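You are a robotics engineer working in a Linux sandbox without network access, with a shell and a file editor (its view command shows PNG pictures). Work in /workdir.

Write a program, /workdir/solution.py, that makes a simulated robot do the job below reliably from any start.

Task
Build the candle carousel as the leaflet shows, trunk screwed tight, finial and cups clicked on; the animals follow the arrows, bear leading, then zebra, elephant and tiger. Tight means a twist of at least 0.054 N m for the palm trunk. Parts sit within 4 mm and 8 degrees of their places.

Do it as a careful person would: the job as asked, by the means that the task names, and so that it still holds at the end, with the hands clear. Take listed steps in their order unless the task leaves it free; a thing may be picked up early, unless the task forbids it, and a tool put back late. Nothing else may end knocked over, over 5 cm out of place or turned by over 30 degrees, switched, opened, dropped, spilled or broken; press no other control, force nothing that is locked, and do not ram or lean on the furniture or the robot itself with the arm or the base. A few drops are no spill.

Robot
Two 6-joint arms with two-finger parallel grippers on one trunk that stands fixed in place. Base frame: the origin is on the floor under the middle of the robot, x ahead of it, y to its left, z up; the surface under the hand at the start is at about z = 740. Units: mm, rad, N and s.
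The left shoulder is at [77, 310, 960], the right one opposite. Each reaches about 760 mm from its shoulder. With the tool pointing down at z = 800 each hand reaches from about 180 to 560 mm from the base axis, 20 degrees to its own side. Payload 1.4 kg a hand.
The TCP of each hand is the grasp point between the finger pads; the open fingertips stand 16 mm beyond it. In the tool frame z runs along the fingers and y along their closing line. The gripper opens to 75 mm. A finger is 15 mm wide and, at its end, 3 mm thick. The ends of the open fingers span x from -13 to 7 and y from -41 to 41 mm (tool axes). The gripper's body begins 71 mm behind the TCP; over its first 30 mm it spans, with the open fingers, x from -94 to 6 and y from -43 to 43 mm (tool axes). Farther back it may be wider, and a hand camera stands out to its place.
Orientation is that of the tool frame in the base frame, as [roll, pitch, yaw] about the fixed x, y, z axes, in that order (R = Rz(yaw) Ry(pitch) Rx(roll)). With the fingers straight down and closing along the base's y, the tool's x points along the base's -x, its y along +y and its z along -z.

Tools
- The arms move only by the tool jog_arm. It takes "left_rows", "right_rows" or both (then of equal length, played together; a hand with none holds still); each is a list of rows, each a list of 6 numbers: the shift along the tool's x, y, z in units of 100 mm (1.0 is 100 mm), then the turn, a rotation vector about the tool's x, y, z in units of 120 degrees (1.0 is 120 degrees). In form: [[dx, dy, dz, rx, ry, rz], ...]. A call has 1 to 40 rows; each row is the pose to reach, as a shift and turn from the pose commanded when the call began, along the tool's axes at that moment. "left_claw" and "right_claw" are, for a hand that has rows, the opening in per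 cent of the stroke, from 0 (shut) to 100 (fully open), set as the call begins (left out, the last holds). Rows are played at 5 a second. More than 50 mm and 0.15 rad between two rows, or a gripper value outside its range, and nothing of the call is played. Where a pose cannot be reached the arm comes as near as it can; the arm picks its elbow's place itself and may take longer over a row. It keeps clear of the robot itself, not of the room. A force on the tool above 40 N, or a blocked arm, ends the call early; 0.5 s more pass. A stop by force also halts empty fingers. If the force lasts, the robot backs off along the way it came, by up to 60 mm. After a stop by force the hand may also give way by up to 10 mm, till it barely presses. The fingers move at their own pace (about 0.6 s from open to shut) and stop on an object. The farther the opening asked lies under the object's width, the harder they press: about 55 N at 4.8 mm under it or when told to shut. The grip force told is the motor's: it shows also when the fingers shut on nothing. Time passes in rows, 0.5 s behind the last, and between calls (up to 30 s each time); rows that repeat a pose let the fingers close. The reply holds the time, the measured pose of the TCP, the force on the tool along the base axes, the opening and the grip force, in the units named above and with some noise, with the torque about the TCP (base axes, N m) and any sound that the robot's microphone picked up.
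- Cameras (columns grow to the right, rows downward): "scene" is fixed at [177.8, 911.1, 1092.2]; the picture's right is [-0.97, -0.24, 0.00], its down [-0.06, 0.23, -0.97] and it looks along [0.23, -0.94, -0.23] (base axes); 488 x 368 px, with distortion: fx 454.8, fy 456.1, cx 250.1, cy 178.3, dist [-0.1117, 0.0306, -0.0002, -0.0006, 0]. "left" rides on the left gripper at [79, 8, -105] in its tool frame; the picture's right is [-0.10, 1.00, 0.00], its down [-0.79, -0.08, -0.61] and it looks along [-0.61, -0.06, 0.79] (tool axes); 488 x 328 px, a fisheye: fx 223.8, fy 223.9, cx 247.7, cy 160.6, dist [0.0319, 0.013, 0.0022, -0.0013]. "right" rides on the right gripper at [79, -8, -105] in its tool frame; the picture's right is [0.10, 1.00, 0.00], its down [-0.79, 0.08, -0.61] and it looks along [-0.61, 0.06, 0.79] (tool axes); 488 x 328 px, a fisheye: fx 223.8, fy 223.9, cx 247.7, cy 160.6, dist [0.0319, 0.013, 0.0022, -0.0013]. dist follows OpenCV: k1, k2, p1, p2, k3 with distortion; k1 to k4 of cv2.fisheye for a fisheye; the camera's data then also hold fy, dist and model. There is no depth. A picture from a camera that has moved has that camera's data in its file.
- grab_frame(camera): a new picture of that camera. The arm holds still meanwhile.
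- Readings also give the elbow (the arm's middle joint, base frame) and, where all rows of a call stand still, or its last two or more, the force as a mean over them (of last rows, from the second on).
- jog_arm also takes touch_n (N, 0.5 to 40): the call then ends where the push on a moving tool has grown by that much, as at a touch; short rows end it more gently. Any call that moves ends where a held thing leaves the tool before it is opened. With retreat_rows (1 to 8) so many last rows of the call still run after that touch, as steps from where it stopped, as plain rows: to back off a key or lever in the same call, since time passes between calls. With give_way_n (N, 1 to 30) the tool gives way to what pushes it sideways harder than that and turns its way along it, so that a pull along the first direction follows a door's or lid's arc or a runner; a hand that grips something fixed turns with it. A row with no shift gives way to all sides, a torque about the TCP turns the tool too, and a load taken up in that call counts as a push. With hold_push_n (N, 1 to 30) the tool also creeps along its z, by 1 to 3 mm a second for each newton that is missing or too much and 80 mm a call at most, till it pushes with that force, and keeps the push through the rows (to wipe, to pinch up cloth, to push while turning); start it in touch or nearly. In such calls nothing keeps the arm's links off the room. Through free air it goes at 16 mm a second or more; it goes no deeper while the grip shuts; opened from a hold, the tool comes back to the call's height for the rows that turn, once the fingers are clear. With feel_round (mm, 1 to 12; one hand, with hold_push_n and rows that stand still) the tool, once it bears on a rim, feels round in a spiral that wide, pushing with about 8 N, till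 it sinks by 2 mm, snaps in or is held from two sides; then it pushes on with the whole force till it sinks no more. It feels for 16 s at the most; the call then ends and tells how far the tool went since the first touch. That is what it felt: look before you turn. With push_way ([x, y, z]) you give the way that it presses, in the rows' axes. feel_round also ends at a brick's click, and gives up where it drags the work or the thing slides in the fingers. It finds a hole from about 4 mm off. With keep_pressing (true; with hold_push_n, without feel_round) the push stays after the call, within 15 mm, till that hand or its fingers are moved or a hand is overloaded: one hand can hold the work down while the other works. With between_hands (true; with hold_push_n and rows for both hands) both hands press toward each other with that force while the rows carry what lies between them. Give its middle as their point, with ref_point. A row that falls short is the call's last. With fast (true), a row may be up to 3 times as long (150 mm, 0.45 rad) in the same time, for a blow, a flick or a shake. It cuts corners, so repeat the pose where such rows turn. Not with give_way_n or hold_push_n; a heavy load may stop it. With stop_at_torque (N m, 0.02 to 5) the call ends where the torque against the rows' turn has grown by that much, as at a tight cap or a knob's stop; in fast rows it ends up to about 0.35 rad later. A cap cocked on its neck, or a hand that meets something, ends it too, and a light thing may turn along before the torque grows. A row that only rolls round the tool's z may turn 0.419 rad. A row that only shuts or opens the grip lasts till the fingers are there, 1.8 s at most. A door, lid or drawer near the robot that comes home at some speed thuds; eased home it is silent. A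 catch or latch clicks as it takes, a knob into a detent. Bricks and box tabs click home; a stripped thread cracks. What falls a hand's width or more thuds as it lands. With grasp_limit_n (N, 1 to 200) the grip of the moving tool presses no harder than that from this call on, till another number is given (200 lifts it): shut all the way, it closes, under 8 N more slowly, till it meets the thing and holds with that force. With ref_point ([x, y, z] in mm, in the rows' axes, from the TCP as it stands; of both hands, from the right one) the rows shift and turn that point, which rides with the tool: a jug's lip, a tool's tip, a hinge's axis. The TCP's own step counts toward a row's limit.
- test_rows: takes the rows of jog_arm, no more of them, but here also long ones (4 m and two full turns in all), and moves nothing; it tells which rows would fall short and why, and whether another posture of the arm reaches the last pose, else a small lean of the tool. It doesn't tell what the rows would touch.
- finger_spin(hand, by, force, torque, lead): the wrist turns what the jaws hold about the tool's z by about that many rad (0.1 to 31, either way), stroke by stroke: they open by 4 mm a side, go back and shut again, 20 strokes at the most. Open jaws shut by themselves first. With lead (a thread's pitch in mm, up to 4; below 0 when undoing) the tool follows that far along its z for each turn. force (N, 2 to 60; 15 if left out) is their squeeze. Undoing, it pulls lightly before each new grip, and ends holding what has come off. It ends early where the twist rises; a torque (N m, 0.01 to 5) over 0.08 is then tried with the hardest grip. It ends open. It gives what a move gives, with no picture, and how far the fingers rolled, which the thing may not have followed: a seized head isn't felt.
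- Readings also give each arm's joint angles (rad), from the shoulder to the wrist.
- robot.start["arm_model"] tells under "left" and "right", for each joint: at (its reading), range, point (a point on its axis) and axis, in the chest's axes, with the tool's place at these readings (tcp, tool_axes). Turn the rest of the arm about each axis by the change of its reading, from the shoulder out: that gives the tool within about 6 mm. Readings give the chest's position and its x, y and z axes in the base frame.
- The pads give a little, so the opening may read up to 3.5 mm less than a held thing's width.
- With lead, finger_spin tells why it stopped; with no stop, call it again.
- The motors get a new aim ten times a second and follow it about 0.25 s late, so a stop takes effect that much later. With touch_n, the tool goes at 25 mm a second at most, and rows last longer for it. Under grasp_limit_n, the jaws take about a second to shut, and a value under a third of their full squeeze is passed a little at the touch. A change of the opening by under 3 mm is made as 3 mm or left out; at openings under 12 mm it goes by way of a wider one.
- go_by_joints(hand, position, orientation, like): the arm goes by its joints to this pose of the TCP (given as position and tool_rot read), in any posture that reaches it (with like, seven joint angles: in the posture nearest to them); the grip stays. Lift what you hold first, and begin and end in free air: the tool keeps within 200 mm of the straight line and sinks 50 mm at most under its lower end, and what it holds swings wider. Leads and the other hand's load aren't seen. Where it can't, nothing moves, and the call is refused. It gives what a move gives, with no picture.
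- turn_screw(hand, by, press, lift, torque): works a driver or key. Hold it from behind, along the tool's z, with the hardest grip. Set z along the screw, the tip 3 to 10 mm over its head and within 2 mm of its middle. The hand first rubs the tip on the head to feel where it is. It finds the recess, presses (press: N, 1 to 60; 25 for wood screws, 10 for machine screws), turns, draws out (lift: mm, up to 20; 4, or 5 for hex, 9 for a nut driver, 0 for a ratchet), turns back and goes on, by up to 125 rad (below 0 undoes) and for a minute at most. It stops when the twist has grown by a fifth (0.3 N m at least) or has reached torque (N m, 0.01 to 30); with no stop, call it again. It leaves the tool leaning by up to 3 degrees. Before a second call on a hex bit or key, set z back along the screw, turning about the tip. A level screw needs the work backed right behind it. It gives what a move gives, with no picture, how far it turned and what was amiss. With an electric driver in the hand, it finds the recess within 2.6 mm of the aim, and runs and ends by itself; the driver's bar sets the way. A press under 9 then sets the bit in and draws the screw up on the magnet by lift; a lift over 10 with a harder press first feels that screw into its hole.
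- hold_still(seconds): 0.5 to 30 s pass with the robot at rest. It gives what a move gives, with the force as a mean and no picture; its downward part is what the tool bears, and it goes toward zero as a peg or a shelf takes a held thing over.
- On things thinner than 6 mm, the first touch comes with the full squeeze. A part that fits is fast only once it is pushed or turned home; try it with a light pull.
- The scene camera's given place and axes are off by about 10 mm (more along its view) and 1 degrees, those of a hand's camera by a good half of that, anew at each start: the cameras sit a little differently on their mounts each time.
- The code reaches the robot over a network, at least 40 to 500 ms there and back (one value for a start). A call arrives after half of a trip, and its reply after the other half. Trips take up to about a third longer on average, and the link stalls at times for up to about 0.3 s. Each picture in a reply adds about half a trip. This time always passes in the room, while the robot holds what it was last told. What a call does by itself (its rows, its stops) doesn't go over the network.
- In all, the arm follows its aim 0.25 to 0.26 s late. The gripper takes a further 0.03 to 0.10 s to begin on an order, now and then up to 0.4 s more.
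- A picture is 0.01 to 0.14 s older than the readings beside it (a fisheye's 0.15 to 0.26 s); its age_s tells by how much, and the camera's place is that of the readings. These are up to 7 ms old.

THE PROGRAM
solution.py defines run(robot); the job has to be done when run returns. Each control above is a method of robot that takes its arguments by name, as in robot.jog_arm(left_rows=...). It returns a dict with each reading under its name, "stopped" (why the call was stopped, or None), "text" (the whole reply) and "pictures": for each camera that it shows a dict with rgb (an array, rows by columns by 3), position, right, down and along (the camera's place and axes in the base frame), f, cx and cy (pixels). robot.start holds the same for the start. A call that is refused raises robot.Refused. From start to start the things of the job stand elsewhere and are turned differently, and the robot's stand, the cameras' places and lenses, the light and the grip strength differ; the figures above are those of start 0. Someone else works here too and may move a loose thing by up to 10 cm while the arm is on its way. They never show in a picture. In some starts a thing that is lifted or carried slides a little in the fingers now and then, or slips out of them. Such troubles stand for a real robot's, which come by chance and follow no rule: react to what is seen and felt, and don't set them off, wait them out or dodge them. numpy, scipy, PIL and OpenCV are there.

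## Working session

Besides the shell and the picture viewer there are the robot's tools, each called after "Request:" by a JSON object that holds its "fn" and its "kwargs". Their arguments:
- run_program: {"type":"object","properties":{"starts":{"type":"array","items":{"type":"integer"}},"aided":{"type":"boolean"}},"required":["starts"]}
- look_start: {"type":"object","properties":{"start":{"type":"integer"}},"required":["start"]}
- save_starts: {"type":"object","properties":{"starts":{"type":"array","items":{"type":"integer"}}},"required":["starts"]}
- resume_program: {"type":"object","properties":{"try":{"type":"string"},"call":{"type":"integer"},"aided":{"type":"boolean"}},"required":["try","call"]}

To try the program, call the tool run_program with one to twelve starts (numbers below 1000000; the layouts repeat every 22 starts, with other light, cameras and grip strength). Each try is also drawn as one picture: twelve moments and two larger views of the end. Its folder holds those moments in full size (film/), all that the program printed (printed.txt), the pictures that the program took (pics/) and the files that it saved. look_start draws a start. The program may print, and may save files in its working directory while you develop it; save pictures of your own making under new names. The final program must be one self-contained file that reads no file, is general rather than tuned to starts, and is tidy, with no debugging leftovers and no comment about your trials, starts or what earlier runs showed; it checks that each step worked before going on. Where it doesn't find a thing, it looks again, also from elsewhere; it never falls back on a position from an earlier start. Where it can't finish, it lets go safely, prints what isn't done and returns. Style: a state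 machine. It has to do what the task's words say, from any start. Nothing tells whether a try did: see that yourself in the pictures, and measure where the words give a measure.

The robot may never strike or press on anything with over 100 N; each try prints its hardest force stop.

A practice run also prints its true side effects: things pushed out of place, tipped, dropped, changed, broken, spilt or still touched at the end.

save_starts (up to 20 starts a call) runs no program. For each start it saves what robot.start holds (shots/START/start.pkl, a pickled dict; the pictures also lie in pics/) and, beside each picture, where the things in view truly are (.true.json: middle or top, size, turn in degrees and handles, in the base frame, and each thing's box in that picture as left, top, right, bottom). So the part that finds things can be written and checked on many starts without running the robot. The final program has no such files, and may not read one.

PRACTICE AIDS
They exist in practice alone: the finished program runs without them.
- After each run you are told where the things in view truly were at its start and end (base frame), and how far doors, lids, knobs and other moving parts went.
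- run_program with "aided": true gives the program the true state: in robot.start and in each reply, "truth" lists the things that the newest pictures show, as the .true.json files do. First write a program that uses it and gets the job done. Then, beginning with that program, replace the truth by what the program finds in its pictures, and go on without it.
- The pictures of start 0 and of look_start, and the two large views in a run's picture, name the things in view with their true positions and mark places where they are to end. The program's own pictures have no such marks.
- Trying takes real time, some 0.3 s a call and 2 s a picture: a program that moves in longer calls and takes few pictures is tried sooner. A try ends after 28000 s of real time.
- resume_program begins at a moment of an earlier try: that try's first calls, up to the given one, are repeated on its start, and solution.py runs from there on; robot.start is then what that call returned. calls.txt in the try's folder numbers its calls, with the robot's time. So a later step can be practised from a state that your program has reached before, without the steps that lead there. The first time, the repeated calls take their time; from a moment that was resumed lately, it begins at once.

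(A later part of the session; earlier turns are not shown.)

```bash
cd /workdir; cat src/g_room.py src/h_plan.py
```

```text
# ---------------------------------------------------------- room for the arms

AMPLE = 20.0   # gaps wider than this all count the same, mm
WIDE_OPEN = 75.0


def row_of_balls(start, end, count, radius):
    return np.c_[np.linspace(start, end, count), np.full(count, radius)]


def finger_balls():
    """Small balls over the finger on the tool's +y side, when it is shut."""
    balls = []
    for z in (14.5, 10, 5, -1, -8, -16, -25, -35, -45, -54):
        back, thick = (np.interp(-z, -FINGER[:, 0], FINGER[:, k]) for k in (1, 2))
        count = int(np.ceil((FINGER_FRONT - back) / (8 - min(z, 0) / 4))) + 1
        balls.append(row_of_balls([back + 1.5, thick - 1.5, z], [FINGER_FRONT - 1.5, thick - 1.5, z], count, 1.5))
        if z < -5:
            balls.append(row_of_balls([back + 1.5, 1.5, z], [FINGER_FRONT - 1.5, 1.5, z], 2, 1.5))
    return np.vstack(balls)


FINGER_BALLS = finger_balls()
PALM_BALLS = np.vstack([row_of_balls([-82, y, -72], [-6, y, -72], 5, 14) for y in (-32, -11, 11, 32)]
                       + [row_of_balls([-44, 0, -100], [-44, 0, -190], 5, 31), [-82, 0, -98, 20],
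                          row_of_balls([-5, 0, -123], [62, 0, -123], 7, 8)])
CAMERA_BALLS = np.array([[0, -4, -9, 15.5], [2, 0, -20, 17], [0, 4, -9, 15.5]])


def hand_balls(side, width):
    """Balls (x, y, z, radius) that fill a hand, in the tool's axes; the camera's come last."""
    finger = FINGER_BALLS + [0, width / 2, 0, 0]
    return np.vstack([finger, finger * [1, -1, 1, 1], PALM_BALLS, CAMERA_BALLS + np.r_[MOUNT[side][0], 0]])


def link_balls(side, joints):
    """Centres and radii of balls that fill the wrist motor, the forearm and the upper arm."""
    origins, joint_axes, _, _ = chain(side, joints)
    shoulder, elbow, hinge, wrist = np.moveaxis(origins[:, 1:5], 1, 0)
    centres = [wrist + 48 * joint_axes[:, 4], *np.linspace(hinge, elbow, 7), *np.linspace(elbow, shoulder, 6)[1:-1]]
    return np.stack(centres, 1), np.r_[38.0, [46] * 11]


BODY = [Thing("body", [65, 0, 450], shape=Shape(block(200, 880, 400, plain=True), block(150, 880, 430, plain=True)))] + [
    Thing("shoulder", SHOULDER[side] - [0, 0, 110], shape=Shape(rod(66, 160, plain=True))) for side in SIDES]
PARK, PARK_AXES = {"right": np.array([280.0, -320, 1000]), "left": np.array([280.0, 380, 1000])}, tool_axes(0.0, 0.26)
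IDLE_HAND = {side: Thing("hand", PARK[other] + PARK_AXES @ [5, 0, 16], PARK_AXES @ DOWN, Shape(block(200, 125, 260, plain=True)))
             for side, other in zip(SIDES, SIDES[::-1])}
HANDY_RANGE, FAR_RANGE = 460.0, 495.0   # of the base from the right shoulder; beyond the second its far studs are out of reach


def range_of(position):
    return norm((position - SHOULDER["right"])[..., :2])


def wind_up(arm, joints, push):
    """How poor postures are for pushing down: the motors' aim must lead far, and yet be a pose that the robot takes."""
    aims = joints + arm.give(joints, push)
    tcp, tool = forward(arm.side, aims)
    balls = hand_balls(arm.side, 20)[2 * len(FINGER_BALLS):]
    links, link_radii = link_balls(arm.side, aims)
    centres = np.concatenate([tcp[:, None], tcp[:, None] + balls[:, :3] @ tool.mT, links[:, :8]], 1)
    gaps = BODY[0].distance(centres.reshape(-1, 3), 80).reshape(centres.shape[:2]) - np.r_[55, balls[:, 3], link_radii[:8]]
    allowed = (gaps > 8).all(1) & (travel_left(aims - arm.calibration.values[:6]) > 0.05)
    return np.where(allowed, (norm(tcp - forward(arm.side, joints)[0]) / 160) ** 2, np.inf)


class Bulk:
    """The room that an arm takes up as it stands, amply."""

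    def __init__(self, arm):
        balls = np.vstack([hand_balls(arm.side, 0)[2 * len(FINGER_BALLS):], [[-5, 0, -5, 25], [-35, 0, -45, 40]]])
        links, radii = link_balls(arm.side, arm.true_joints[None])
        self.centres, self.radii = np.vstack([arm.tcp + balls[:, :3] @ arm.tool.T, links[0]]), np.r_[balls[:, 3], radii] + 15

    def distance(self, points, limit):
        low, high = self.centres.min(0) - self.radii.max(), self.centres.max(0) + self.radii.max()
        near, distance = norm(points - np.clip(points, low, high)) < limit, limit.copy()
        distance[near] = np.minimum((spatial.distance.cdist(points[near], self.centres) - self.radii).min(1), limit[near])
        return distance


class Room:
    """The things on the table, and the room that they leave the arms; plans take the idle arm for parked."""

    def __init__(self, arms):
        self.arms, self.things, self.clutter, self.fetched = arms, [], None, []

    def named(self, name):
        return [thing for thing in self.things if thing.name == name]

    def carousel(self):
        return [thing for thing in self.things if thing.seat or thing.name == "base"]

    def others(self, thing):
        """All that could hide a thing."""
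        return [other for other in self.things if other is not thing] + [arm.load() for arm in self.arms if arm.held]

    def other_arm(self, arm):
        """The other arm as it stands, and what it holds."""
        other = self.arms[arm is self.arms[0]]
        return [Bulk(other), other.load()] if other.held else [Bulk(other)]

    def correct(self, thing, seen):
        """Takes note of where a thing was seen; the carousel moves as a whole."""
        if thing not in self.carousel():
            return thing.take(seen)
        base = self.named("base")[0]
        base.position = base.position + (seen.position - thing.position) * [1, 1, 0]
        if thing is base:
            base.axes = rot_z(seen.yaw())
        elif thing.name == "turntable":
            thing.seat.yaw = seen.yaw() - base.yaw()
        for part in sorted(self.things, key=lambda part: part.position[2]):
            if part.seat:
                part.take(part.seat.thing())

    def leeway(self, points, skip=()):
        """How far some points on the table lie from everything else."""
        flat = np.c_[points.reshape(-1, 3)[:, :2], np.full(points.size // 3, TABLE + 5)]
        distance = np.minimum(flat[:, 0] - self.clutter.front, 90)
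        for thing in [self.clutter] + self.things:
            if thing not in skip:
                distance = thing.distance(flat, distance.clip(0))
        return distance.reshape(points.shape[:-1])

    def free_spots(self, part):
        """Some handy places on the table where a part can rest with room about it, off the way that the base may be drawn."""
        grid = np.stack(np.meshgrid(np.arange(240, 520, 15.0), np.arange(-450, 220, 15.0), TABLE), -1).reshape(-1, 3)
        base = self.named("base")[0].position
        drawn = base - max(range_of(base) - HANDY_RANGE, 0) * unit((base - SHOULDER["right"]) * [1, 1, 0])
        leeway = np.minimum(self.leeway(grid, [part]), norm(grid - drawn) - 115) - np.ptp(part.shape.box[:, :2], axis=0).max() / 2
        cramped = np.where(leeway > 12, 5 * np.maximum(55 - leeway, 0), np.inf)
        wishes = [(340, -320), (350, -130), (350, 0), (350, 160), (480, -330)]
        return grid[sorted({(norm(grid[:, :2] - wish) + cramped).argmin() for wish in wishes})]

    def gaps(self, arm, joints, width, load=None, skip=(), more=()):
        """For rows of true joint angles: each ball's gap to the nearest obstacle, and the gap it needs at least."""
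        tcp, tool = arm.calibration.forward(joints)
        balls = hand_balls(arm.side, width)
        count = len(balls)
        if load is not None:
            balls = np.vstack([balls, np.c_[load.point(load.shape.skin), np.zeros(len(load.shape.skin))]])
        links, link_radii = link_balls(arm.side, joints)
        centres = np.concatenate([tcp[:, None] + balls[:, :3] @ tool.mT, links[:, :8]], 1)
        radii = np.r_[balls[:, 3], link_radii[:8]]
        points, limit = centres.reshape(-1, 3), np.tile(radii + AMPLE, len(joints))
        distance = np.minimum(points[:, 2] - TABLE, limit)
        for thing in (*BODY, *(more or [IDLE_HAND[arm.side]]), self.clutter, *self.things):
            if thing not in skip:
                distance = thing.distance(points, distance.clip(0))
        gaps = distance.reshape(len(joints), -1) - radii
        own_arm = (norm(centres[:, count - 2, None] - links[:, 2:]) - link_radii[2:]).min(1) - radii[count - 2]
        gaps[:, count - 2] = np.minimum(gaps[:, count - 2], own_arm)
        return gaps, np.r_[np.interp(norm(balls[:, :3]), [15, 60, 130], [1.0, 2.5, 3.5]), [3.0] * 8]

    def clear(self, arm, joints, width, load=None, skip=(), margin=0.0):
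        gaps, least = self.gaps(arm, joints, width, load, skip, self.other_arm(arm))
        return (gaps > np.maximum(least, margin)).all(1)

    def rate(self, arm, positions, axes, width, skip=(), push=0.0, spare=1.0):
        """How awkward poses are for an arm: infinite where they are out of reach, have no room or cannot push so hard.

        Plans keep something to spare, for things turning out a little otherwise.
        """
        joints, reach = arm.calibration.inverse(positions, axes)
        travel = travel_left(joints - arm.calibration.values[:6])
        cost = np.where((reach > 2 + 2 * spare) & (travel > 0.045 + 0.035 * spare), 0.0, np.inf)
        if push:
            cost[np.isfinite(cost)] = wind_up(arm, joints[np.isfinite(cost)], push)
        usable = np.flatnonzero(np.isfinite(cost))
        for rows in np.array_split(usable, len(usable) // 400 + 1) if len(usable) else ():
            gaps, least = self.gaps(arm, joints[rows], width, skip=skip)
            tight = (np.maximum(1 - gaps / (4.5 * least), 0) ** 2).sum(1)
            strain = (3 * np.exp(-reach[rows] / 12) + 3 * np.exp(-travel[rows] / 0.15)
                      + 0.3 * joints[rows, 5] ** 2 + 0.8 * joints[rows, 4] ** 2)
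            short = (least - gaps).max(1).clip(0)
            cost[rows] += np.where(short <= 1.3 * (1 - spare), 2 * np.sqrt(tight) + strain + 3 * short, np.inf)
        return cost

    def viewpoints(self, arm, target, count, rating):
        """Poses from which a hand's camera sees a point, from sides as different as can be.

        The rating tells how poor some places of the camera are.
        """
        yaws = bearing(target - SHOULDER[arm.side]) + np.linspace(-1.5, 1.5, 7)
        yaw, pitch, roll, aside, far = map(np.ravel, np.meshgrid(yaws, [-0.3, 0.1, 0.5, 0.9, 1.25], [-0.45, 0, 0.45],
                                                                 [-0.8, 0, 0.8], [170, 220, 280, 350]))
        axes, (mount, camera_axes) = tool_axes(yaw, pitch, roll), MOUNT[arm.side]
        sights = -np.matvec(axes @ camera_axes, unit(np.outer(aside, [1, 0, 0]) + [0, -0.35, 1]))
        cameras = target + far[:, None] * sights
        places = cameras - axes @ mount
        costs = self.rate(arm, places, axes, WIDE_OPEN) + 2 * aside ** 2 + np.maximum(TABLE + 140 - places[:, 2], 0) / 30
        rows = np.flatnonzero(np.isfinite(costs) & (places[:, 2] > TABLE + 60) & (sights[:, 2] > 0))
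        rows = rows[self.clear(arm, arm.solve(places[rows], axes[rows])[0], WIDE_OPEN, margin=16)] if len(rows) else rows
        costs, chosen = costs[rows] + rating(cameras[rows]), []
        while len(chosen) < min(count, len(rows)):
            chosen.append(rows[costs.argmin()])
            costs += 6 * np.exp(-(norm(sights[rows] - sights[chosen[-1]]) / 0.5) ** 2)
        return [(places[row], axes[row]) for row in sorted(chosen, key=lambda row: bearing(sights[row] @ rot_z(yaws[3] + np.pi)))]

    def hidden_share(self, cameras, thing, near, blockers):
        """For some places of a camera, how much of a thing's edges near a point lies behind blockers or a full hand."""
        points = thing.point(thing.shape.edges[:, 0])
        points = points[norm(points - near) < max(60, np.percentile(norm(points - near), 20))]
        points = np.random.default_rng(0).choice(points, 24)
        origins, points = np.repeat(cameras, len(points), 0), np.tile(points, (len(cameras), 1))
        seen = unhidden(origins, points, blockers)
        for arm in self.arms:
            if arm.held:
                seen &= ~screened(finger_sheets(arm), points, unit(origins - points))
        return 1 - seen.reshape(len(cameras), 24).mean(1)


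class Route:
    """A way for an arm, with what it holds, to a goal past all obstacles; the farther from its ends, the more room it keeps."""

    LEVERS = np.array([500, 500, 350, 240, 170, 100])   # mm per rad of each joint

    def __init__(self, room, arm, goal, width):
        self.arm, self.ends = arm, np.array([arm.true_joints, goal])
        self.gaps = partial(room.gaps, arm, width=width, load=arm.held, more=room.other_arm(arm))
        gaps, least = self.gaps(self.ends)
        self.floor = np.minimum(least, gaps - 0.5)
        self.places, self.tools = arm.calibration.forward(self.ends)

    def free_run(self, *corners, wary=False):
        """The postures along straight joint moves as far as there is room, and whether that is to the end.

        A wary run needs its full room as soon as it goes sideways.
        """
        path = in_steps(self.arm.side, corners, 9, 0.06)
        places, tools = self.arm.calibration.forward(path)
        offsets, twists = places[:, None] - self.places, 70 * norm(norm(tools[:, None] - self.tools))
        more = 0.14 * (norm(offsets) + twists) + wary * (norm(offsets[..., :2]) + twists)
        need = np.minimum((self.floor + more[..., None]).min(1), 12)
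        free = np.logical_and.accumulate((self.gaps(path)[0] > need).all(1))
        return path[free], free[-1]

    def over_the_top(self, wary):
        """Straight across, or up, across and down, no higher than need be."""
        near = norm(self.places[1] - self.places[0]) < 130
        for level in TABLE + np.r_[[0] * bool(near), 60:330:20]:
            rises = np.maximum(level - self.places[:, 2], 0)[:, None] * np.linspace(0, 1, 5)[:, None, None] * UP
            joints, reached = self.arm.solve(self.arm.within_reach(self.places + rises, self.tools), self.tools)
            corners = [self.ends[0], *joints[1:, 0], *joints[:0:-1, 1], self.ends[1]]
            if reached[1:][rises[1:, :, 2] > 0].all() and self.free_run(*corners, wary=wary)[1]:
                return corners
        return None

    def by_search(self):
        """Grows a tree of free moves from each end, at random, till the two meet."""
        rng, trees = np.random.default_rng(), [[[end]] for end in self.ends]

        def grow(tree, wish):
            branch = min(tree, key=lambda branch: norm((branch[-1] - wish) * self.LEVERS))
            path, arrived = self.free_run(branch[-1], wish)
            if len(path):
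                tree.append(branch + [path[-1 if arrived else len(path) * 3 // 4]])
            return arrived

        for attempt in range(1200):
            own, other = trees[attempt % 2], trees[1 - attempt % 2]
            place, tool = self.arm.calibration.forward(own[rng.integers(len(own))][-1])
            size, count = rng.choice([25, 60, 140]), len(own)
            wish, reached = self.arm.solve(place + size * (rng.normal(size=3) + 0.6 * UP), turn(rng.normal(size=3) * size / 350) @ tool)
< truncated lines 268-349 >
...n) > 20 for other in room.named(name) if other.seat)]


class Holds:
    """Ways to hold a part: its places and axes in the tool's axes, its width, and how poor each way is."""

    def __init__(self, name, positions, axes, widths, costs, spins=SPINS, spare=1.0):
        self.name, self.positions, self.axes, self.widths, self.costs = name, positions, axes, widths, costs
        self.spins, self.spare = spins[:1] if name in ANIMALS else spins, spare

    @classmethod
    @cache
    def of(cls, name, fallen=False):
        """The usual holds, square to the part."""
        heights, width = GRIPS[name]
        grips = [(height * UP, spin, width, 0.8 * k) for k, height in enumerate(heights)
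                 for spin in ((0, np.pi) if name in ANIMALS else (0,))]
        if fallen:
            height, middle, length = END_GRIPS[name]
            grips += [(np.array([middle, 0, height]), spin, length, 0.0) for spin in (-np.pi / 2, np.pi / 2)]
        rows = [(pad - point @ tool_axes(spin, pitch), tool_axes(spin, pitch).T, width,
                 cost + (pad[2] / 8) ** 2 + 0.8 * (pitch - 0.2) ** 2)
                for point, spin, width, cost in grips for pitch in np.radians(np.arange(-175, 181, 5)) for pad in PAD_POINTS]
        holds = cls(name, *map(np.array, zip(*rows)))
        balls = np.array([hand_balls("right", width + 5) for width in holds.widths])
        gaps = SHAPES[name].distance(((balls[..., :3] - holds.positions[:, None]) @ holds.axes - UP).reshape(-1, 3))
        return holds.only((gaps.reshape(len(rows), -1) > balls[..., 3] * 1.2).all(1))

    @classmethod
    def at(cls, part):
        """The usual holds for a part as it rests."""
        return cls.of(part.name, part.name in ANIMALS and part.axes[2, 2] < 0.7)

    @classmethod
    def stretched(cls, room, part, skip=()):
        """The best holds by the fingers' very ends, askew or from end to end if need be, for a part that is hard to reach."""
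        (height, *_), width = GRIPS[part.name]
        yaw, lean, roll = np.radians(np.mgrid[-90:91:6, 7:68:3, -48:49:8].reshape(3, -1))
        tools = tool_axes(yaw, lean) @ rot_z(roll)
        closing, middle = np.abs(tools[:, :, 1] @ part.axes), part.shape.box.mean(0)
        if part.name in ANIMALS:
            grips = [([x, 0, height + 3], np.arccos(closing[:, 1]) / 0.35, abs(x) / 9) for x in (-9, 0, 9)]
            grips += [([middle[0], 0, height + 2], np.arccos(closing[:, 0]) / 0.2, 0.0)]
        elif abs(part.axes[2, 2]) < 0.7 and part.shape.height < 35:
            grips = [(middle, np.abs(tools[:, 2, 1]) / 0.4, 0.0)]
        else:
            grips = [([0, 0, height + 3], np.arcsin(closing[:, 2]) / 0.6, 0.0)]
        skin, rows = np.vstack([solid.skin(2.5) for solid in part.shape.solids]), []
        for point, askew, cost in grips:
            for pad in np.vstack([PAD_POINTS[1:], PAD_POINTS[-1] + [[0, -4, 0], [0, 4, 0]]]):
                reached = np.any([arm.solve(part.point(point) - tools @ pad, tools)[1] for arm in room.arms], 0)
                for row in np.flatnonzero(reached & (askew < 1)):
                    axes = tools[row].T @ part.axes
                    x, y, z = (pad * [1, 0, 1] + (skin - point) @ axes.T).T
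                    between = y[(z < 16) & (x < FINGER_FRONT) & (x > np.interp(-z, -FINGER[:, 0], FINGER[:, 1]))]
                    rows.append((pad - axes @ point - [0, (between.min() + between.max()) / 2, 0], axes,
                                 max(width, 3 * np.ceil(np.ptp(between) / 3)),
                                 cost + (pad[2] / 8) ** 2 + abs(pad[1]) + 8 * askew[row] ** 2 + 0.3 * max(np.ptp(between) - width, 0)))
        if not rows:
            raise Trouble(f"the {part.name} is out of reach")
        holds = cls(part.name, *map(np.array, zip(*rows)), SPINS[:1])
        costs = np.full(len(rows), np.inf)
        for chunk in np.array_split(np.argsort(holds.costs), len(rows) // 1000 + 1):
            if np.isfinite(costs).sum() < 100:
                costs[chunk] = holds.only(chunk).rate(room, part, PICK_SLACK, LIFTS, skip).min(0)
        return holds.only(np.argsort(costs)[:30], SPINS)

    def only(self, rows, spins=None):
        return Holds(self.name, self.positions[rows], self.axes[rows], self.widths[rows], self.costs[rows],
                     self.spins if spins is None else spins)

    @classmethod
    def single(cls, held, spins=SPINS, leans=(0.0,)):
        """One settled hold; the part may get to its place with some leans about the fingers' closing line."""
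        ones = np.ones(len(leans))
        return cls(held.name, np.outer(ones, held.position), rot_y(np.array(leans)) @ held.axes, held.width * ones,
                   80 * np.abs(leans), spins, spare=0.0)

    def thing(self, row):
        held = Thing(self.name, self.positions[row], self.axes[row])
        held.width = self.widths[row]
        return held

    def options(self, room, arm, thing, slack, lifts, skip=(), push=0.0):
        """For each hold and each turn about the part's axis: the cost, place and axes of the hand."""
        tools = (thing.axes @ self.spins)[None] @ self.axes.mT[:, None]
        places = thing.position - np.matvec(tools, self.positions[:, None])
        costs = np.where((tools[..., 2, 2] < 0.1) & (tools[..., 2, 0] < 0.75) & (np.abs(tools[..., 2, 1]) < 0.6),
                         10 * tools[..., 2, 1] ** 2 + self.costs[:, None] / 2, np.inf)
        for width in np.unique(self.widths):
            for lift in lifts:
                left = np.isfinite(costs) & (self.widths == width)[:, None]
                costs[left] += room.rate(arm, places[left] + lift * UP, tools[left], width + slack, skip,
                                         push * (lift == lifts[0]), self.spare) / len(lifts)
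        return costs, places, tools

    def rate(self, room, thing, slack, lifts, skip=(), push=0.0):
        """For each arm and hold the cost of having the part at a place, and at heights over it."""
        return np.array([self.options(room, arm, thing, slack, lifts, skip, push)[0].min(1) for arm in room.arms])


def rests_for(room, part, attitudes=None):
    """Poses in which a part can be set down on the table; unless attitudes are given, upright or on the way there."""
    upright = part.axes[2, 2]
    attitudes = attitudes or [np.eye(3)] + ([] if upright > 0.9 else [part.axes] if upright > -0.7 else [rot_y(np.pi / 2)])
    return [resting(part.name, spot, rot_z(yaw) @ axes) for spot in room.free_spots(part) for axes in attitudes
            for yaw in (np.arange(7) * 2 * np.pi / 7 if part.name in ANIMALS or axes[2, 2] < 0.9 else [0.0])]


def shunning(holds, shunned):
    """Extra costs for the holds that resemble those that have failed."""
    costs = np.zeros((len(SIDES), len(holds.axes)))
    for side, held in shunned:
        costs[SIDES.index(side)] += 3 * np.exp(-(norm(turn_between(holds.axes, held.axes[None])) / 0.25) ** 2)
    return costs


def plan_transfer(room, part, seats, shunned):
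    """The first move of the best way to bring a part to one of some seats, over rests on the table if need be.

    Gives the part, the arm, the hold and where the part is to go.
    """
    holds = Holds.at(part)
    start = holds.rate(room, part, PICK_SLACK, LIFTS) + shunning(holds, shunned)
    if start.min() > AWKWARD and (part not in room.fetched or np.isinf(start.min())):
        return plan_fetch(room, part, shunned)
    stops, by_ends = list(seats), np.where(holds.widths > GRIPS[part.name][1], np.inf, 0)
    costs = [holds.rate(room, seat.thing(), DROP_SLACK, seat.lifts, [part]) + seat.cost + by_ends for seat in seats]
    onward = np.min(costs, 0)
    if (start + onward).min() > start.min() + onward.min() + EXTRA_MOVE:
        rests = rests_for(room, part)
        at_rest = np.array([holds.rate(room, rest, PICK_SLACK, LIFTS, [part]) for rest in rests])
        for _ in range(2):
            to_go = (at_rest + onward).min((1, 2)) + EXTRA_MOVE
            onward = np.minimum(onward, (at_rest + to_go[:, None, None]).min(0))
        stops += rests
        costs += list(at_rest + to_go[:, None, None])
    total = start + np.array(costs)
    stop, side, row = np.unravel_index(total.argmin(), total.shape)
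    trace("plan", part.name, part.position, total.min(), "start", start[side, row], SIDES[side], yp(holds.axes[row].T), holds.positions[row], "->", stops[stop].thing().position if stop < len(seats) else ("rest", stops[stop].position))
    if not np.isfinite(total.min()):
        raise Trouble(f"no hand can bring the {part.name} to its place")
    return part, room.arms[side], holds.thing(row), stops[stop]


def plan_fetch(room, part, shunned, waiting=()):
    """The move that brings a part, as it rests, to a handy spot; or the same for a loose part that is in its way."""
    holds = Holds.stretched(room, part)
    start = holds.rate(room, part, PICK_SLACK, LIFTS) + shunning(holds, shunned)
    if not np.isfinite(start.min()):
        return plan_fetch(room, in_the_way(room, part, waiting), shunned, (*waiting, part))
    rests = rests_for(room, part, [part.axes if abs(part.axes[2, 2]) < 0.9 else np.diag(np.sign([1, *part.axes[[2, 2], 2]]))])
    total = np.array([start + holds.rate(room, rest, DROP_SLACK, np.add(LIFTS, 1), [part]) for rest in rests])
    for stop in np.argsort(total.min((1, 2)))[:8]:
        total[stop] += Holds.at(part).rate(room, rests[stop], PICK_SLACK, LIFTS, [part]).min() - 100
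    stop, side, row = np.unravel_index(total.argmin(), total.shape)
    trace("fetch", part.name, part.position, total.min() + 100, "start", start[side, row], SIDES[side], "width", holds.widths[row], "hold", holds.costs[row], "->", rests[stop].position)
    if not np.isfinite(total.min()):
        raise Trouble(f"no hand can bring the {part.name} nearer")
    return part, room.arms[side], holds.thing(row), rests[stop]


def in_the_way(room, part, waiting):
    """A loose part that keeps the hands from another; tall ones are moved only if nothing else helps."""
    loose = [thing for thing in room.things if thing.name in STEPS and not thing.seat and thing not in (part, *waiting)]
    for movable in ([thing for thing in loose if thing.shape.height < 50], loose):
        holds = Holds.stretched(room, part, movable)
        if np.isfinite(holds.rate(room, part, PICK_SLACK, LIFTS, movable).min()):
            near = [thing for thing in movable if norm(thing.position - part.position) < 260]
            return max(near, key=lambda thing: holds.only([0]).rate(room, part, PICK_SLACK, LIFTS, set(movable) - {thing}).min())
    raise Trouble(f"no hand can get at the {part.name}")


def stranded(room):
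    """A loose part that the carousel will make hard to get at by the time that its turn comes, or None."""
    base, later = room.named("base")[0], Room(room.arms)
    later.clutter, built = room.clutter, []
    for name, height, names in (("turntable", 34, (*ANIMALS, "trunk")), ("trunk", 68, ("crown",)), ("crown", 138, ("fan",)),
                                ("fan", 160, ("finial",)), ("finial", 189, ("cup", "candle"))):
        built.append(Thing(name, base.position + height * UP, shape=MANNED_TURNTABLE if name == "turntable" else None))
        later.things = built + [thing for thing in room.things if thing.name not in [other.name for other in built]]
        for part in room.things:
            if part.name in names and not part.seat and part not in room.fetched:
                if Holds.at(part).rate(later, part, PICK_SLACK, LIFTS).min() > AWKWARD - 3:
                    before, after = (Holds.stretched(r, part).rate(r, part, PICK_SLACK, LIFTS).min() for r in (room, later))
                    if before + 1 < after:
                        return part
    return None


def price_pockets(room, seats):
    """Charges each of the bear's seats with the trouble that the animals behind it will then give."""
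    for k, name in enumerate(ANIMALS[1:], 1):
        for animal in room.named(name):
            holds = Holds.of(name)
            start = holds.rate(room, animal, PICK_SLACK, LIFTS)
            for seat in seats:
                behind = pocket(name, seat.host, bearing(seat.position) - k * np.pi / 2)
                seat.cost += min((start + holds.rate(room, behind.thing(), DROP_SLACK, behind.lifts)).min(), EXTRA_MOVE + 4)


def plan_grip(room, part, push, shunned):
    """The arm and the hold that suit best for pushing down on a seated part."""
    holds = Holds.of(part.name)
    costs = holds.rate(room, part, DROP_SLACK, (0, 14), push=push) + shunning(holds, shunned)
    side, row = np.unravel_index(costs.argmin(), costs.shape)
    trace("grip plan", part.name, costs.min(), SIDES[side], yp(holds.axes[row].T), holds.positions[row])
    if not np.isfinite(costs.min()):
        raise Trouble(f"no hand can push on the {part.name}")
    return room.arms[side], holds.thing(row)


def plan_strokes(room, trunk, push):
    """The arm, the hold, the hand's first axes and the angle of the longest clockwise stroke about the trunk."""
    holds = Holds.of("trunk")
    costs, _, tools = map(np.array, zip(*(holds.options(room, arm, trunk, PICK_SLACK, (0,), push=push) for arm in room.arms)))
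    costs[:, np.abs(holds.axes[:, 2, 2]) < 0.75] = np.inf
    for steps in (11, 8, 5):
        along = sum(np.roll(costs, k, 2) for k in range(steps + 1))
        best = side, row, _ = np.unravel_index(along.argmin(), along.shape)
        if np.isfinite(along[best]):
            trace("strokes", SIDES[side], yp(tools[best]), holds.positions[row], steps, along[best] / (steps + 1))
            return room.arms[side], holds.thing(row), tools[best], steps * 2 * np.pi / len(SPINS)
    raise Trouble("no hand has room to turn the trunk")


def plan_tow(room, base):
    """The clicked cup and the free shift by which the base is best drawn into handy range."""
    cups = [cup for cup in room.named("cup") if cup.fast]
    ways, lengths = heading(np.radians(np.arange(160, 270, 10))), np.arange(0, 150, 10.0)
    places = base.position + ways[:, None] * lengths[:, None]
    leeway = room.leeway(places[:, :, None] + 98 * heading(np.arange(36) * np.pi / 18), room.carousel()).min(2)
    free = np.logical_and.accumulate(leeway > np.minimum(leeway[:, :1] - 3, 25), 1)
    askew = np.array([np.arccos(ways @ unit((cup.position - base.position) * [1, 1, 0])) for cup in cups])
    costs = np.where(free, np.maximum(range_of(places) - HANDY_RANGE, 0), np.inf) + lengths * (0.2 + askew[..., None] ** 2)
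    cup, way, length = np.unravel_index(costs.argmin(), costs.shape)
    return cups[cup], ways[way] * lengths[length]


def towed(base, cup, shift):
    """Where the base gets to when a cup on it is drawn along a straight line."""
    lead = bearing(cup.position - base.position)
    askew = wrap(lead - bearing(shift))
    swing = rot_z(2 * np.arctan(np.tan(askew / 2) * np.exp(-norm(shift) / TRAIL)) - askew)
    return base.moved(cup.position + shift + swing @ (base.position - cup.position), swing @ base.axes)
```

```bash
cd /workdir; sed -n 262,290p src/g_room.py; sed -n 1,66p src/h_plan.py
```

```text
        for attempt in range(1200):
            own, other = trees[attempt % 2], trees[1 - attempt % 2]
            place, tool = self.arm.calibration.forward(own[rng.integers(len(own))][-1])
            size, count = rng.choice([25, 60, 140]), len(own)
            wish, reached = self.arm.solve(place + size * (rng.normal(size=3) + 0.6 * UP), turn(rng.normal(size=3) * size / 350) @ tool)
            if reached:
                grow(own, wish)
            if len(own) > count and grow(other, own[-1][-1]):
                return self.shortened(trees[0][-1] + trees[1][-1][-2::-1])
        raise OutOfReach(f"no way for the {self.arm.side} hand")

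    def shortened(self, corners):
        if len(corners) < 3:
            return corners
        skip = next((k for k in range(len(corners) - 1, 1, -1) if self.free_run(corners[0], corners[k])[1]), 1)
        return corners[:1] + self.shortened(corners[skip:])

    def path(self):
        """True joint angles in rows that are the shorter, the less room there is."""
        path = in_steps(self.arm.side, self.over_the_top(True) or self.over_the_top(False) or self.by_search(), 5, 0.02)
        places, tools = self.arm.calibration.forward(path)
        steps = np.maximum(norm(np.diff(places, axis=0)), 200 * norm(norm(np.diff(tools, axis=0))))
        rows = np.cumsum(steps / np.clip(1.8 * self.gaps(path[1:])[0].min(1), 10, 36))
        return path[np.r_[np.flatnonzero(np.diff(np.floor(rows))) + 1, -1]]

# ------------------------------------------------- planning grips and moves

SPINS = rot_z(np.radians(np.arange(0, 360, 10)))
PAD_POINTS = np.array([(0, 0, 3), (0, 0, 7), (1.5, 0, 11)])   # where the pads may meet a part, in the tool's axes
PICK_SLACK, DROP_SLACK = 14.0, 8.0   # how much wider than a part the fingers stand, mm
LIFTS = (0, 25)                      # the heights over a loose part at which the hand needs room, mm
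EXTRA_MOVE = 6.0                     # the cost of setting a part down on the way
AWKWARD = 8.0                        # a part that costs more to pick is first brought nearer
TRAIL = 153.0                        # the towed base swivels about a point this far behind the cup, mm

# The leaflet's steps, and how many parts each takes.
STEPS = {"collar": 1, "turntable": 1, **dict.fromkeys(ANIMALS, 1), "trunk": 1, "crown": 1, "fan": 1, "finial": 1,
         "cup": 4, "candle": 4}

# Where a part is gripped: heights over its underside, and its width there.
GRIPS = {"collar": ((9, 12), 20), "turntable": ((25,), 20), "trunk": ((60, 50, 38), 17.5), "crown": ((16.5, 19), 16),
         "fan": ((21, 24), 22), "finial": ((15.5,), 20.5), "cup": ((23, 26), 17.5), "candle": ((43, 31), 13),
         **{name: ((24,), 13) for name in ANIMALS}}

# A fallen animal is stood up by its ends: the height, the middle and the length at which they are gripped.
END_GRIPS = {"bear": (24, 3.0, 38.5), "zebra": (6, 0.0, 30.0), "elephant": (20, 2.5, 39.5), "tiger": (26, 1.7, 41.0)}

# The thing that takes a part, how high over its underside, how far the part goes down from its first touch,
# and how much of that it may slide by itself.
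FITS = {"collar": ("base", BASE_TOP, 42, 30), "turntable": ("base", 34, 26, 12),
        **{name: ("turntable", POCKET_FLOOR, 7, 0) for name in ANIMALS},
        "trunk": ("turntable", 34, 9, 4), "crown": ("trunk", 70, 60, 45), "fan": ("trunk", 92, 38, 24),
        "finial": ("fan", 29, 9, 1), "cup": ("base", BASE_TOP, 9, 2), "candle": ("cup", 14, 16, 5)}


class Seat:
    """The place of a part on the thing that takes it."""

    def __init__(self, name, host, offset=(0, 0, 0), yaw=0.0):
        self.name, self.host, self.yaw, self.cost = name, host, yaw, 0.0
        _, height, self.depth, self.slide = FITS[name]
        self.position = height * UP + offset
        self.lifts = self.slide, self.depth + 14

    def thing(self, host=None):
        host = host or self.host
        return Thing(self.name, host.point(self.position), rot_z(host.yaw() + self.yaw))


def pocket(name, turntable, angle):
    """An animal's seat; it faces anticlockwise, as the arrows do."""
    return Seat(name, turntable, POCKET_RADIUS * heading(angle), angle + np.pi / 2)


def free_seats(room, name):
    """The seats that the next part of some name may take."""
    hosts = [thing for thing in room.carousel() if thing.name == FITS[name][0]]
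    if name == "turntable":
        return [Seat(name, base, yaw=bearing(base.position - SHOULDER["right"]) + np.pi / 4 - base.yaw()) for base in hosts]
    if name in ANIMALS:
        placed = [thing for thing in room.carousel() if thing.name in ANIMALS]
        angles = [bearing(other.seat.position) + (ANIMALS.index(other.name) - ANIMALS.index(name)) * np.pi / 2 for other in placed]
        return [pocket(name, hosts[0], angle) for angle in angles[:1] or QUARTERS]
    offsets = STUD_RADIUS * heading(QUARTERS + np.pi / 4) if name == "cup" else np.zeros((1, 3))
    seats = [Seat(name, host, offset) for host in hosts for offset in offsets]
    return [seat for seat in seats
            if all(norm(seat.thing().position - other.position) > 20 for other in room.named(name) if other.seat)]


class Holds:
```

```bash
cd /workdir; cat src/j_stock.py src/k_hand.py
```

```text
# ------------------------------------------------- keeping track of things

GOOD_MATCH, CLEAR_MATCH = 0.42, 0.56
BIG_THINGS = (["base", "rack"], ["turntable"], ["fan", "crown"])
SMALL_THINGS = (["trunk"] + ["candle"] * 4, [*ANIMALS, "collar", "finial"] + ["cup"] * 4)
HOST_DOUBT = {"base": doubt(2, 0.03, 0.6), "turntable": doubt(1.5, 0.08, 0.6), "trunk": doubt(1.5, 0, 0.6, 0.006)}
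PROUD = {"trunk": 4.0, "finial": 1.0, "cup": 2.0}   # the parts that get fastened, and how high they stand until then


class Lost(Trouble):
    """A thing is not where it was thought to be."""

    def __init__(self, thing):
        super().__init__(f"the {thing.name} is not where it was")
        self.thing = thing


def blade_mask(shot, fan):
    """The pixels of a picture that the blades of the seated fan cover, however it has turned."""
    pine = (paint_numbers(shot) == PAINT_NUMBER["pine"]).astype(np.uint8) & silhouette(shot, [fan])
    return cv2.dilate(cv2.morphologyEx(pine, cv2.MORPH_OPEN, disc(1)), disc(3)) > 0


@cache
def base_with_cups(places):
    return Shape(*SHAPES["base"].solids, *(Solid(SHAPES["cup"].solids[0].outline, at=place) for place in places))


def as_built(room, thing):
    """A thing's shape and all that could hide it; clicked cups count as part of the base, as they show how it is turned."""
    cups = [cup for cup in room.things if cup.name == "cup" and cup.fast and thing.name == "base"]
    shape = base_with_cups(tuple(tuple(cup.seat.position) for cup in cups)) if cups else thing.shape
    return shape, [other for other in room.others(thing) if other not in cups]


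def sight(room, thing, shots):
    """Where some pictures show a thing that should be near its known place, or None.

    A loose part has to match clearly, unless a search has already found nothing better.
    """
    shape, others = as_built(room, thing)
    if thing in room.carousel():
        due = Thing(thing.name, thing.position + UP * (not thing.fast) * PROUD.get(thing.name, 0), thing.axes, shape)
        prior = HOST_DOUBT.get(thing.name, doubt(1.5, 0, 0.7))
        guesses = [(due, prior), (due, 9 * prior)]
    else:
        spin = 0.0 if is_round(thing.name, thing.axes) else 0.05
        guesses = [(thing, doubt(2.5, spin, 0.6, 0.03 * (thing.axes[2, 2] < 0.999))), (thing, doubt(4, 3 * spin, 2, 0.15))]
        if thing.name in ANIMALS:
            guesses += [(thing.moved(thing.point([shift, 0, 0]), thing.axes @ rot_z(np.pi)), guesses[0][1]) for shift in (0, 5)]
        if thing.name in FOLDS:
            guesses += [(thing.moved(axes=thing.axes @ rot_z(way * 2 / FOLDS[thing.name])), doubt(2.5, 0.1, 0.6)) for way in (-1, 1)]
    seen = best_fit(guesses, shots, others)
    trace("sight", thing.name, seen.position, "moved", seen.position - thing.position, np.degrees(turn_between(thing.axes, seen.axes)), seen.match, seen.evidence)
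    return seen if seen.match > (GOOD_MATCH if thing.sought or thing in room.carousel() else CLEAR_MATCH) else None


def relocate(room, thing, shots):
    """Takes note of where some pictures show a thing, and gives that pose."""
    seen = sight(room, thing, shots)
    if seen is None:
        raise Lost(thing)
    room.correct(thing, seen)
    return seen


def align(room, shot, thing, seen):
    """Shifts a picture's camera so that the picture shows a thing where other pictures do."""
    before, shot.doubt = shot.doubt, np.zeros((3, 3))
    shown = fit(seen, [shot], doubt(3.0), as_built(room, thing)[1])
    trace("aligned", shot.side, seen.position - shown.position, shown.match, shown.evidence)
    if shown.match > GOOD_MATCH:
        shot.place = shot.place + seen.position - shown.position
    shot.doubt = 0.3 * shown.covariance[:3, :3] if shown.match > GOOD_MATCH else before


def sight_on_seat(room, part, seat, shots):
    """The pose in which some pictures show a part on or over a seat, or None, and whether it sits well there."""
    due = seat.thing(relocate(room, seat.host, shots))
    proud = (not part.fast) * PROUD.get(part.name, 0)
    spin = 0.0 if is_round(part.name, due.axes) else 0.1
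    guesses = [(due.moved(due.position + proud * UP), doubt(0.7, spin / 2, 1.0, 0.008))]
    guesses += [(due.moved(due.position + height * UP), doubt(2.5, spin, 4, 0.1)) for height in np.arange(3, seat.depth + 4, 9)]
    seen = best_fit(guesses, shots, room.others(part))
    offset, twist = seen.position - due.position, turn_between(due.axes, seen.axes) * [1, 1, part.name in ANIMALS]
    trace("on seat", part.name, offset, np.degrees(twist), seen.match, "evidence", seen.evidence)
    if seen.match < GOOD_MATCH or (part.name == "candle" and overlap(seen, shots) < 0.1):
        return None, False
    return seen, norm(offset[:2]) < 3 and offset[2] < 3.4 + proud and norm(twist) < 0.11


def follow_turntable(room, shots):
    """Takes note of how far the turntable has turned, going by its animals' paints, and gives that angle."""
    turntable, angles = room.named("turntable")[0], np.radians(np.arange(-180, 180, 2))
    scores = np.zeros(len(angles))
    for animal in room.carousel():
        if animal.name in ANIMALS[1:]:
            body = animal.point([[x, 0, z] for x in (-12, -6, 0, 6, 11) for z in (23, 28)]) - turntable.position
            scores += votes(shots, turntable.position + body @ rot_z(angles).mT)[PAINTS_OF[animal.name][0]].mean(1)
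    angle = angles[ndimage.gaussian_filter1d(scores, 4, mode="wrap").argmax()] if scores.max() > 0.2 else 0.0
    room.correct(turntable, turntable.moved(axes=rot_z(angle) @ turntable.axes))
    trace("turntable turned", np.degrees(angle), scores.max())
    return angle


def take_stock(room, chart, groups, rise=0.5):
    """Adds the missing things that a chart shows, and follows those that it shows to have moved."""
    def is_gone(thing):
        shots = nearest_shots(chart.shots, thing.middle(), 4)
        return chart.covers(thing.middle()) and len(shots) > 1 and sight(room, thing, shots) is None

    for group in groups:
        gone = [thing for thing in room.things if thing.name in group and thing not in room.carousel() and is_gone(thing)]
        known = [thing for thing in room.things if thing not in gone]
        wanted = list((Counter(group) - Counter(thing.name for thing in known)).elements())
        for seen in chart.find(wanted, known, rise) if wanted else ():
            trace("found", seen.name, seen.position, seen.axes[:, 2], seen.match, seen.score)
            seen.sought = room.clutter is not None
            room.things.append(seen)
            if len(room.named(seen.name)) > group.count(seen.name):
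                room.things.remove(next(thing for thing in room.named(seen.name) if thing in gone))

# ------------------------------------------------------ picking and placing

PECKS = np.array([[0, 0, 0], [0, 0, 0]] + [radius * heading(2.4 * k) for k, radius in enumerate(np.linspace(1.0, 2.5, 6))])
FRESH_GRIP = np.diag([0.8, 0.4, 0.8, 0.01, 0.03, 0.01]) ** 2   # doubts about a held part, in the tool's axes
STEADY_GRIP = np.diag([0.5, 0.3, 0.5, 0.01, 0.02, 0.01]) ** 2
SLID_GRIP = np.diag([3.0, 0.4, 3.0, 0.02, 0.2, 0.02]) ** 2
SEAT_LEANS = (0.0, -0.04, 0.04)   # by which a part may be off the upright as it is put in or set down, rad
DROP_LEANS = (*SEAT_LEANS, -0.1, 0.1, -0.2, 0.2)
ARMS_APART = 2.5 ** 2 * np.eye(3)   # the doubt about one hand's pictures in the other's frame


def is_empty(arm, held):
    """Whether the fingers stand too close to have a part between them."""
    return arm.width < GRIPS[held.name][1] - 6


class Hand:
    """The moves of one arm with the parts."""

    def __init__(self, arm, room):
        self.arm, self.room = arm, room

    def partner(self):
        return Hand(self.room.arms[self.arm is self.room.arms[0]], self.room)

    def look(self):
        shot = self.arm.look()
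        for finial in self.room.named("finial"):
            if finial.fast:
                shot.covered |= blade_mask(shot, finial.seat.host)
        return shot

    def travel(self, joints, width):
        path = Route(self.room, self.arm, joints, width).path()
        self.arm.follow(path, learn=len(path) < 12)

    def go(self, position, axes, opening=None):
        """Goes to a pose by a free way, with the fingers no wider on the way than they need be."""
        arm = self.arm
        goal, reached = arm.solve(position, axes)
        if not reached:
            raise OutOfReach(f"the {arm.side} hand cannot reach {np.round(position)}")
        if opening is not None and opening < arm.width - 3:
            arm.grip(opening)
        try:
            self.travel(goal, max(arm.width, opening or 0))
        except FellShort:
            self.rise(25)
            self.travel(goal, max(arm.width, opening or 0))
        if opening is not None and opening > arm.width + 3:
            arm.grip(opening)

    def park(self):
        if norm(self.arm.tcp - PARK[self.arm.side]) > 30:
            self.go(PARK[self.arm.side], PARK_AXES)
            self.arm.anchor()

    def side_views(self, position, axes, opening=None):
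        """Yields pictures from both sides of a pose, as far as there is room."""
        arm = self.arm
        across = unit(axes[:, 1] * [1, 1, 0])
        across = across if across @ (arm.tcp - position) > 0 else -across
        inward = unit((SHOULDER[arm.side] - position) * [1, 1, 0])
        steps = [[side, up, pull] for side in (45, 30) for up in (30, 55, 10) for pull in (0, 35)]
        for way in (across, -across):
            places = position + steps @ np.array([way, UP, inward])
            joints, usable = arm.solve(places, axes[None])
            usable &= self.room.clear(arm, joints, opening or arm.width, arm.held, margin=8)
            if usable.any():
                self.go(places[usable.argmax()], axes, opening)
                yield self.look()

    def views(self, position, axes, opening=None):
        """Pictures from both sides of a pose, and then from the pose itself."""
        shots = list(self.side_views(position, axes, opening))
        self.go(position, axes, opening)
        return shots + [self.look()]

    def views_of(self, target, count, rating):
        """Pictures of a point from farther off and from several sides."""
        shots = []
        for position, axes in self.room.viewpoints(self.arm, target, count, rating):
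            with suppress(OutOfReach):
                self.go(position, axes, WIDE_OPEN)
                shots.append(self.look())
        return shots

    def overview(self, target, count, thing=None):
        """Pictures of a point from above, and so that little hides a thing there."""
        def rating(cameras):
            hidden = self.room.hidden_share(cameras, thing, target, self.room.others(thing)) if thing else 0
            return np.abs(norm(cameras - target) - 220) / 50 + 8 * np.maximum(0.7 - unit(cameras - target)[:, 2], 0) + 8 * hidden

        return self.views_of(target, count, rating)

    def watch(self, worker, host=None):
        """Pictures from the side of what the other hand holds, and of the thing that is to take it."""
        room, load = self.room, worker.load()
        target = (load.position + load.middle()) / 2

        def rating(cameras):
            sights = unit(cameras - target)
            hidden = room.hidden_share(cameras, load, target, room.things)
            hidden += room.hidden_share(cameras, host, target, room.others(host)) if host else 0
            askew = 1 - np.abs(sights @ worker.tool[:, 1])
            return norm(cameras - target) / 60 + 10 * (sights[:, 2] - 0.3) ** 2 + 4 * askew + 7 * hidden

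        shots = self.views_of(target, 2 if host else 1, rating)
        self.park()
        for shot in shots:
            trace("watched from", norm(shot.place - target), unit(shot.place - target) @ worker.tool, "elev", np.degrees(np.arcsin(unit(shot.place - target)[2])))
            shot.covered |= hand_mask(shot, worker, 3, [np.sign((shot.place - worker.tcp) @ worker.tool[:, 1])])
            shot.doubt = ARMS_APART
        return shots

    def pose_for(self, held, thing, slack, lifts, spins=SPINS, leans=(0.0,), like=None):
        """The handiest pose in which the hand has a part, held so, at a place; if need be, much like some axes."""
        costs, places, tools = Holds.single(held, spins, leans).options(self.room, self.arm, thing, slack, lifts)
        if not np.isfinite(costs.min()):
            raise Trouble(f"no room for the {self.arm.side} hand at the {thing.name}")
        best = np.unravel_index((costs + (0 if like is None else 10 * norm(norm(tools - like)))).argmin(), costs.shape)
        return places[best], tools[best]

    def over(self, position, axes, least, width):
        """The lowest place over a pose, but at least so high, where the hand has ample room; else the roomiest."""
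        arm, more = self.arm, np.arange(0, 41, 8.0)
        places = arm.within_reach(position + np.outer(least + more, UP), axes[None])
        joints, reached = arm.solve(places, axes[None])
        gaps = self.room.gaps(arm, joints, width)[0].min(1)
        return places[np.where(np.logical_and.accumulate(reached & (gaps > 1)), gaps.clip(0, 11) - more / 20, -9).argmax()]

    def rise(self, least):
        self.arm.glide(self.over(self.arm.tcp, self.arm.goal[1], least, self.arm.width), pace=9)

    def look_in_hand(self, shot, prior, watched=()):
        """Finds how the held part sits in the fingers, from the hand's own picture and those of the other hand."""
        held, to_room = self.arm.held, np.kron(np.eye(2), shot.tool)
        due, gripped = (pose.moved(shot.tcp + shot.tool @ pose.position, shot.tool @ pose.axes) for pose in (held, held.gripped))
        loose = linalg.block_diag(shot.doubt, 0.03 ** 2 * np.outer(due.axes[:, 2], due.axes[:, 2]) * (held.name in FOLDS))
        sight = np.r_[unit(due.middle() - shot.place) @ shot.tool, 0, 0, 0]
        guesses = [(due, SLID_GRIP if watched else prior), (gripped, SLID_GRIP), (due, 3 * SLID_GRIP)]
        guesses += [(due, SLID_GRIP + 9 ** 2 * np.outer(sight, sight))] * bool(watched)
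        seen = best_fit([(pose, to_room @ spread @ to_room.T + loose) for pose, spread in guesses], [shot, *watched],
                        self.room.things, shot.tcp + 6 * shot.tool[:, 2])
        trace("in hand", self.arm.width, (seen.position - due.position) @ shot.tool, np.degrees(turn_between(due.axes, seen.axes)) @ shot.tool, seen.match, "views", len(watched), "total", (seen.position - gripped.position) @ shot.tool, np.degrees(turn_between(gripped.axes, seen.axes)) @ shot.tool[:, 1])
        if seen.match > GOOD_MATCH:
            held.take(seen.moved((seen.position - shot.tcp) @ shot.tool, shot.tool.T @ seen.axes))

    def close_on(self, held, opening):
        """Shuts the fingers, and makes sure that they have met the part."""
        self.arm.grip(0)
        if is_empty(self.arm, held) or self.arm.width > held.width + 3:
            width = self.arm.width
            self.arm.grip(opening)
            raise Trouble(f"the fingers shut to {width:.0f} mm on the {held.name}")

    def grasp(self, part, held, slack, lifts, spins=SPINS):
        """Looks at a part from near by and grips it; notes in held how it then sits, and gives its pose as seen."""
        arm, opening = self.arm, held.width + slack
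        position, axes = self.pose_for(held, part, slack, lifts, spins)
        shots = self.views(self.over(position, axes, lifts[-1], opening), axes, opening)
        seen = relocate(self.room, part, shots)
        if not part.seat and fit(seen, shots[-1:], doubt(1.0), self.room.others(part)).match < 0.7 * seen.match:
            raise Lost(part)
        position, axes = self.pose_for(held, part, slack, lifts, spins, like=axes)
        position = position + seen.position - part.position
        if norm(turn_between(axes, arm.goal[1])) > 0.1 or norm((position - arm.tcp)[:2]) > 6:
            self.go(self.over(position, axes, lifts[-1], opening), axes)
        arm.glide(arm.within_reach(position + lifts[-1] * UP, axes), axes)
        arm.glide(position, pace=9)
        arm.settle(0.8)
        tcp, tool = arm.tcp, arm.tool
        self.close_on(held, opening)
        trace("gripped", part.name, tcp - position, arm.width, arm.tcp - tcp, yp(tool))
        planned = axes.T @ part.axes
        held.position = held.position + ((seen.position - tcp) @ tool - held.position) * [1, 0, 1]
        held.axes = rot_y(turn_between(planned, tool.T @ part.axes)[1]) @ planned
        held.gripped = held.moved()
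        return seen

    def pick(self, part, held):
        arm = self.arm
        self.grasp(part, held, PICK_SLACK, LIFTS)
        arm.held = held
        self.room.things.remove(part)
        self.rise(LIFTS[-1])
        self.look_in_hand(self.look(), FRESH_GRIP)

    def release(self):
        """Lets go of the held part, and gives it at its place in the room."""
        arm = self.arm
        arm.relax()
        part, opening, arm.held = arm.load(), arm.held.width + DROP_SLACK, None
        self.room.things.append(part)
        arm.grip(opening)
        return part

    def set_down(self, rest):
        """Sets the held part on the table, and gives it there."""
        arm = self.arm
        position, axes = self.pose_for(arm.held, rest, DROP_SLACK, LIFTS, leans=DROP_LEANS)
        self.go(arm.within_reach(position + LIFTS[-1] * UP, axes), axes)
        self.look_in_hand(self.look(), STEADY_GRIP, self.partner().watch(arm))
        with suppress(Trouble):
            position, axes = self.pose_for(arm.held, rest, DROP_SLACK, LIFTS, leans=DROP_LEANS, like=axes)
        if norm(turn_between(axes, arm.goal[1])) > 0.25:
            self.go(arm.within_reach(position + LIFTS[-1] * UP, axes), axes)
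        load = arm.held.moved(position + axes @ arm.held.position, axes @ arm.held.axes)
        position = position + (rest.bounds()[0][2] - load.bounds()[0][2]) * UP
        arm.glide(arm.within_reach(position + 10 * UP, axes), axes)
        arm.glide(arm.within_reach(position - 0.5 * UP, axes), pace=4)
        part = self.release()
        righted = turn(np.cross(part.axes[:, 2], rest.axes[:, 2])) @ part.axes
        part.take(rest.moved(np.r_[part.position[:2], rest.position[2]], righted))
        self.rise(LIFTS[-1])
        return part

    def measure_over(self, host, position, axes):
        """Holds the part over the thing that is to take it, finds how it sits, and gives that thing as seen."""
        shots = self.views(self.arm.within_reach(position, axes), axes)
        watched = self.partner().watch(self.arm, host)
        seen = relocate(self.room, host, shots + watched)
        for shot in watched:
            align(self.room, shot, host, seen)
        shots[-1].doubt = seen.covariance[:3, :3]
        self.look_in_hand(shots[-1], STEADY_GRIP, watched)
        return seen

    def insert(self, seat):
        """Brings the held part over its seat, tries it there till it goes in, and lowers it as far as the hand has room."""
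        arm, need = self.arm, min(seat.depth - seat.slide, 8)
        spins = rot_z(QUARTERS) if seat.name == "turntable" else SPINS
        for offset in PECKS:
            position, planned = self.pose_for(arm.held, seat.thing(), DROP_SLACK, seat.lifts, spins, SEAT_LEANS)
            host = self.measure_over(seat.host, position + seat.lifts[-1] * UP, planned)
            axes = self.pose_for(arm.held, seat.thing(host), DROP_SLACK, seat.lifts, spins, SEAT_LEANS, planned)[1]
            if norm(turn_between(planned, axes)) > 0.12:
                continue
            touch = host.point(seat.position + seat.depth * UP) - axes @ arm.held.position + offset
            arm.glide(arm.within_reach(touch + 9 * UP, axes), axes)
            arm.glide(touch + 3 * UP, pace=6)
            arm.settle(0.6)
            before = arm.tcp - touch  # DBG
            arm.glide(touch - (need + 2) * UP, pace=4, learn=False)
            trace("peck", seat.name, yp(axes), offset, before, "to", arm.tcp - touch, arm.force, "IN" if touch[2] - arm.tcp[2] > need / 2 + 0.5 else "MISS")
            if touch[2] - arm.tcp[2] > need / 2 + 0.5:
                return self.lower(touch[2] - seat.depth)
            arm.glide(arm.within_reach(touch + 14 * UP, axes), pace=6, learn=False)
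        raise Trouble(f"the {seat.name} does not go in")

    def lower(self, height):
        """Goes straight down toward a height, as far as the hand has room."""
        arm = self.arm
        start = np.r_[arm.tcp[:2], arm.goal[0][2]]
        if start[2] > height + 1:
            places = np.linspace(start, np.r_[start[:2], height], int((start[2] - height) / 5) + 2)[1:]
            path, free = arm.solve(places, arm.goal[1][None])
            free = np.logical_and.accumulate(free & self.room.clear(arm, path, arm.held.width + DROP_SLACK))
            if free.any():
                arm.follow(path[free], learn=False)
            trace("lowered to", arm.tcp[2] - height, arm.force)

    def swivel(self, centre, angle, push=0.0):
        """Turns the hand about an upright axis."""
        position, axes = self.arm.goal
        swings = rot_z(np.linspace(0, angle, int(abs(angle) / 0.11) + 2))
        self.arm.follow(self.arm.solve(centre + swings @ (position - centre), swings @ axes)[0], push, learn=False)

    def leave(self, part, opening):
        """Opens and rises from a seated part."""
        arm = self.arm
        if arm.width < opening - 3:
            arm.relax()
            arm.grip(opening)
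        self.rise(max(part.seat.lifts[-1] - max(arm.tcp[2] - part.position[2] - GRIPS[part.name][0][0], 0), 12))

    def views_here(self):
        return [self.look(), *self.side_views(*self.arm.goal)]
```

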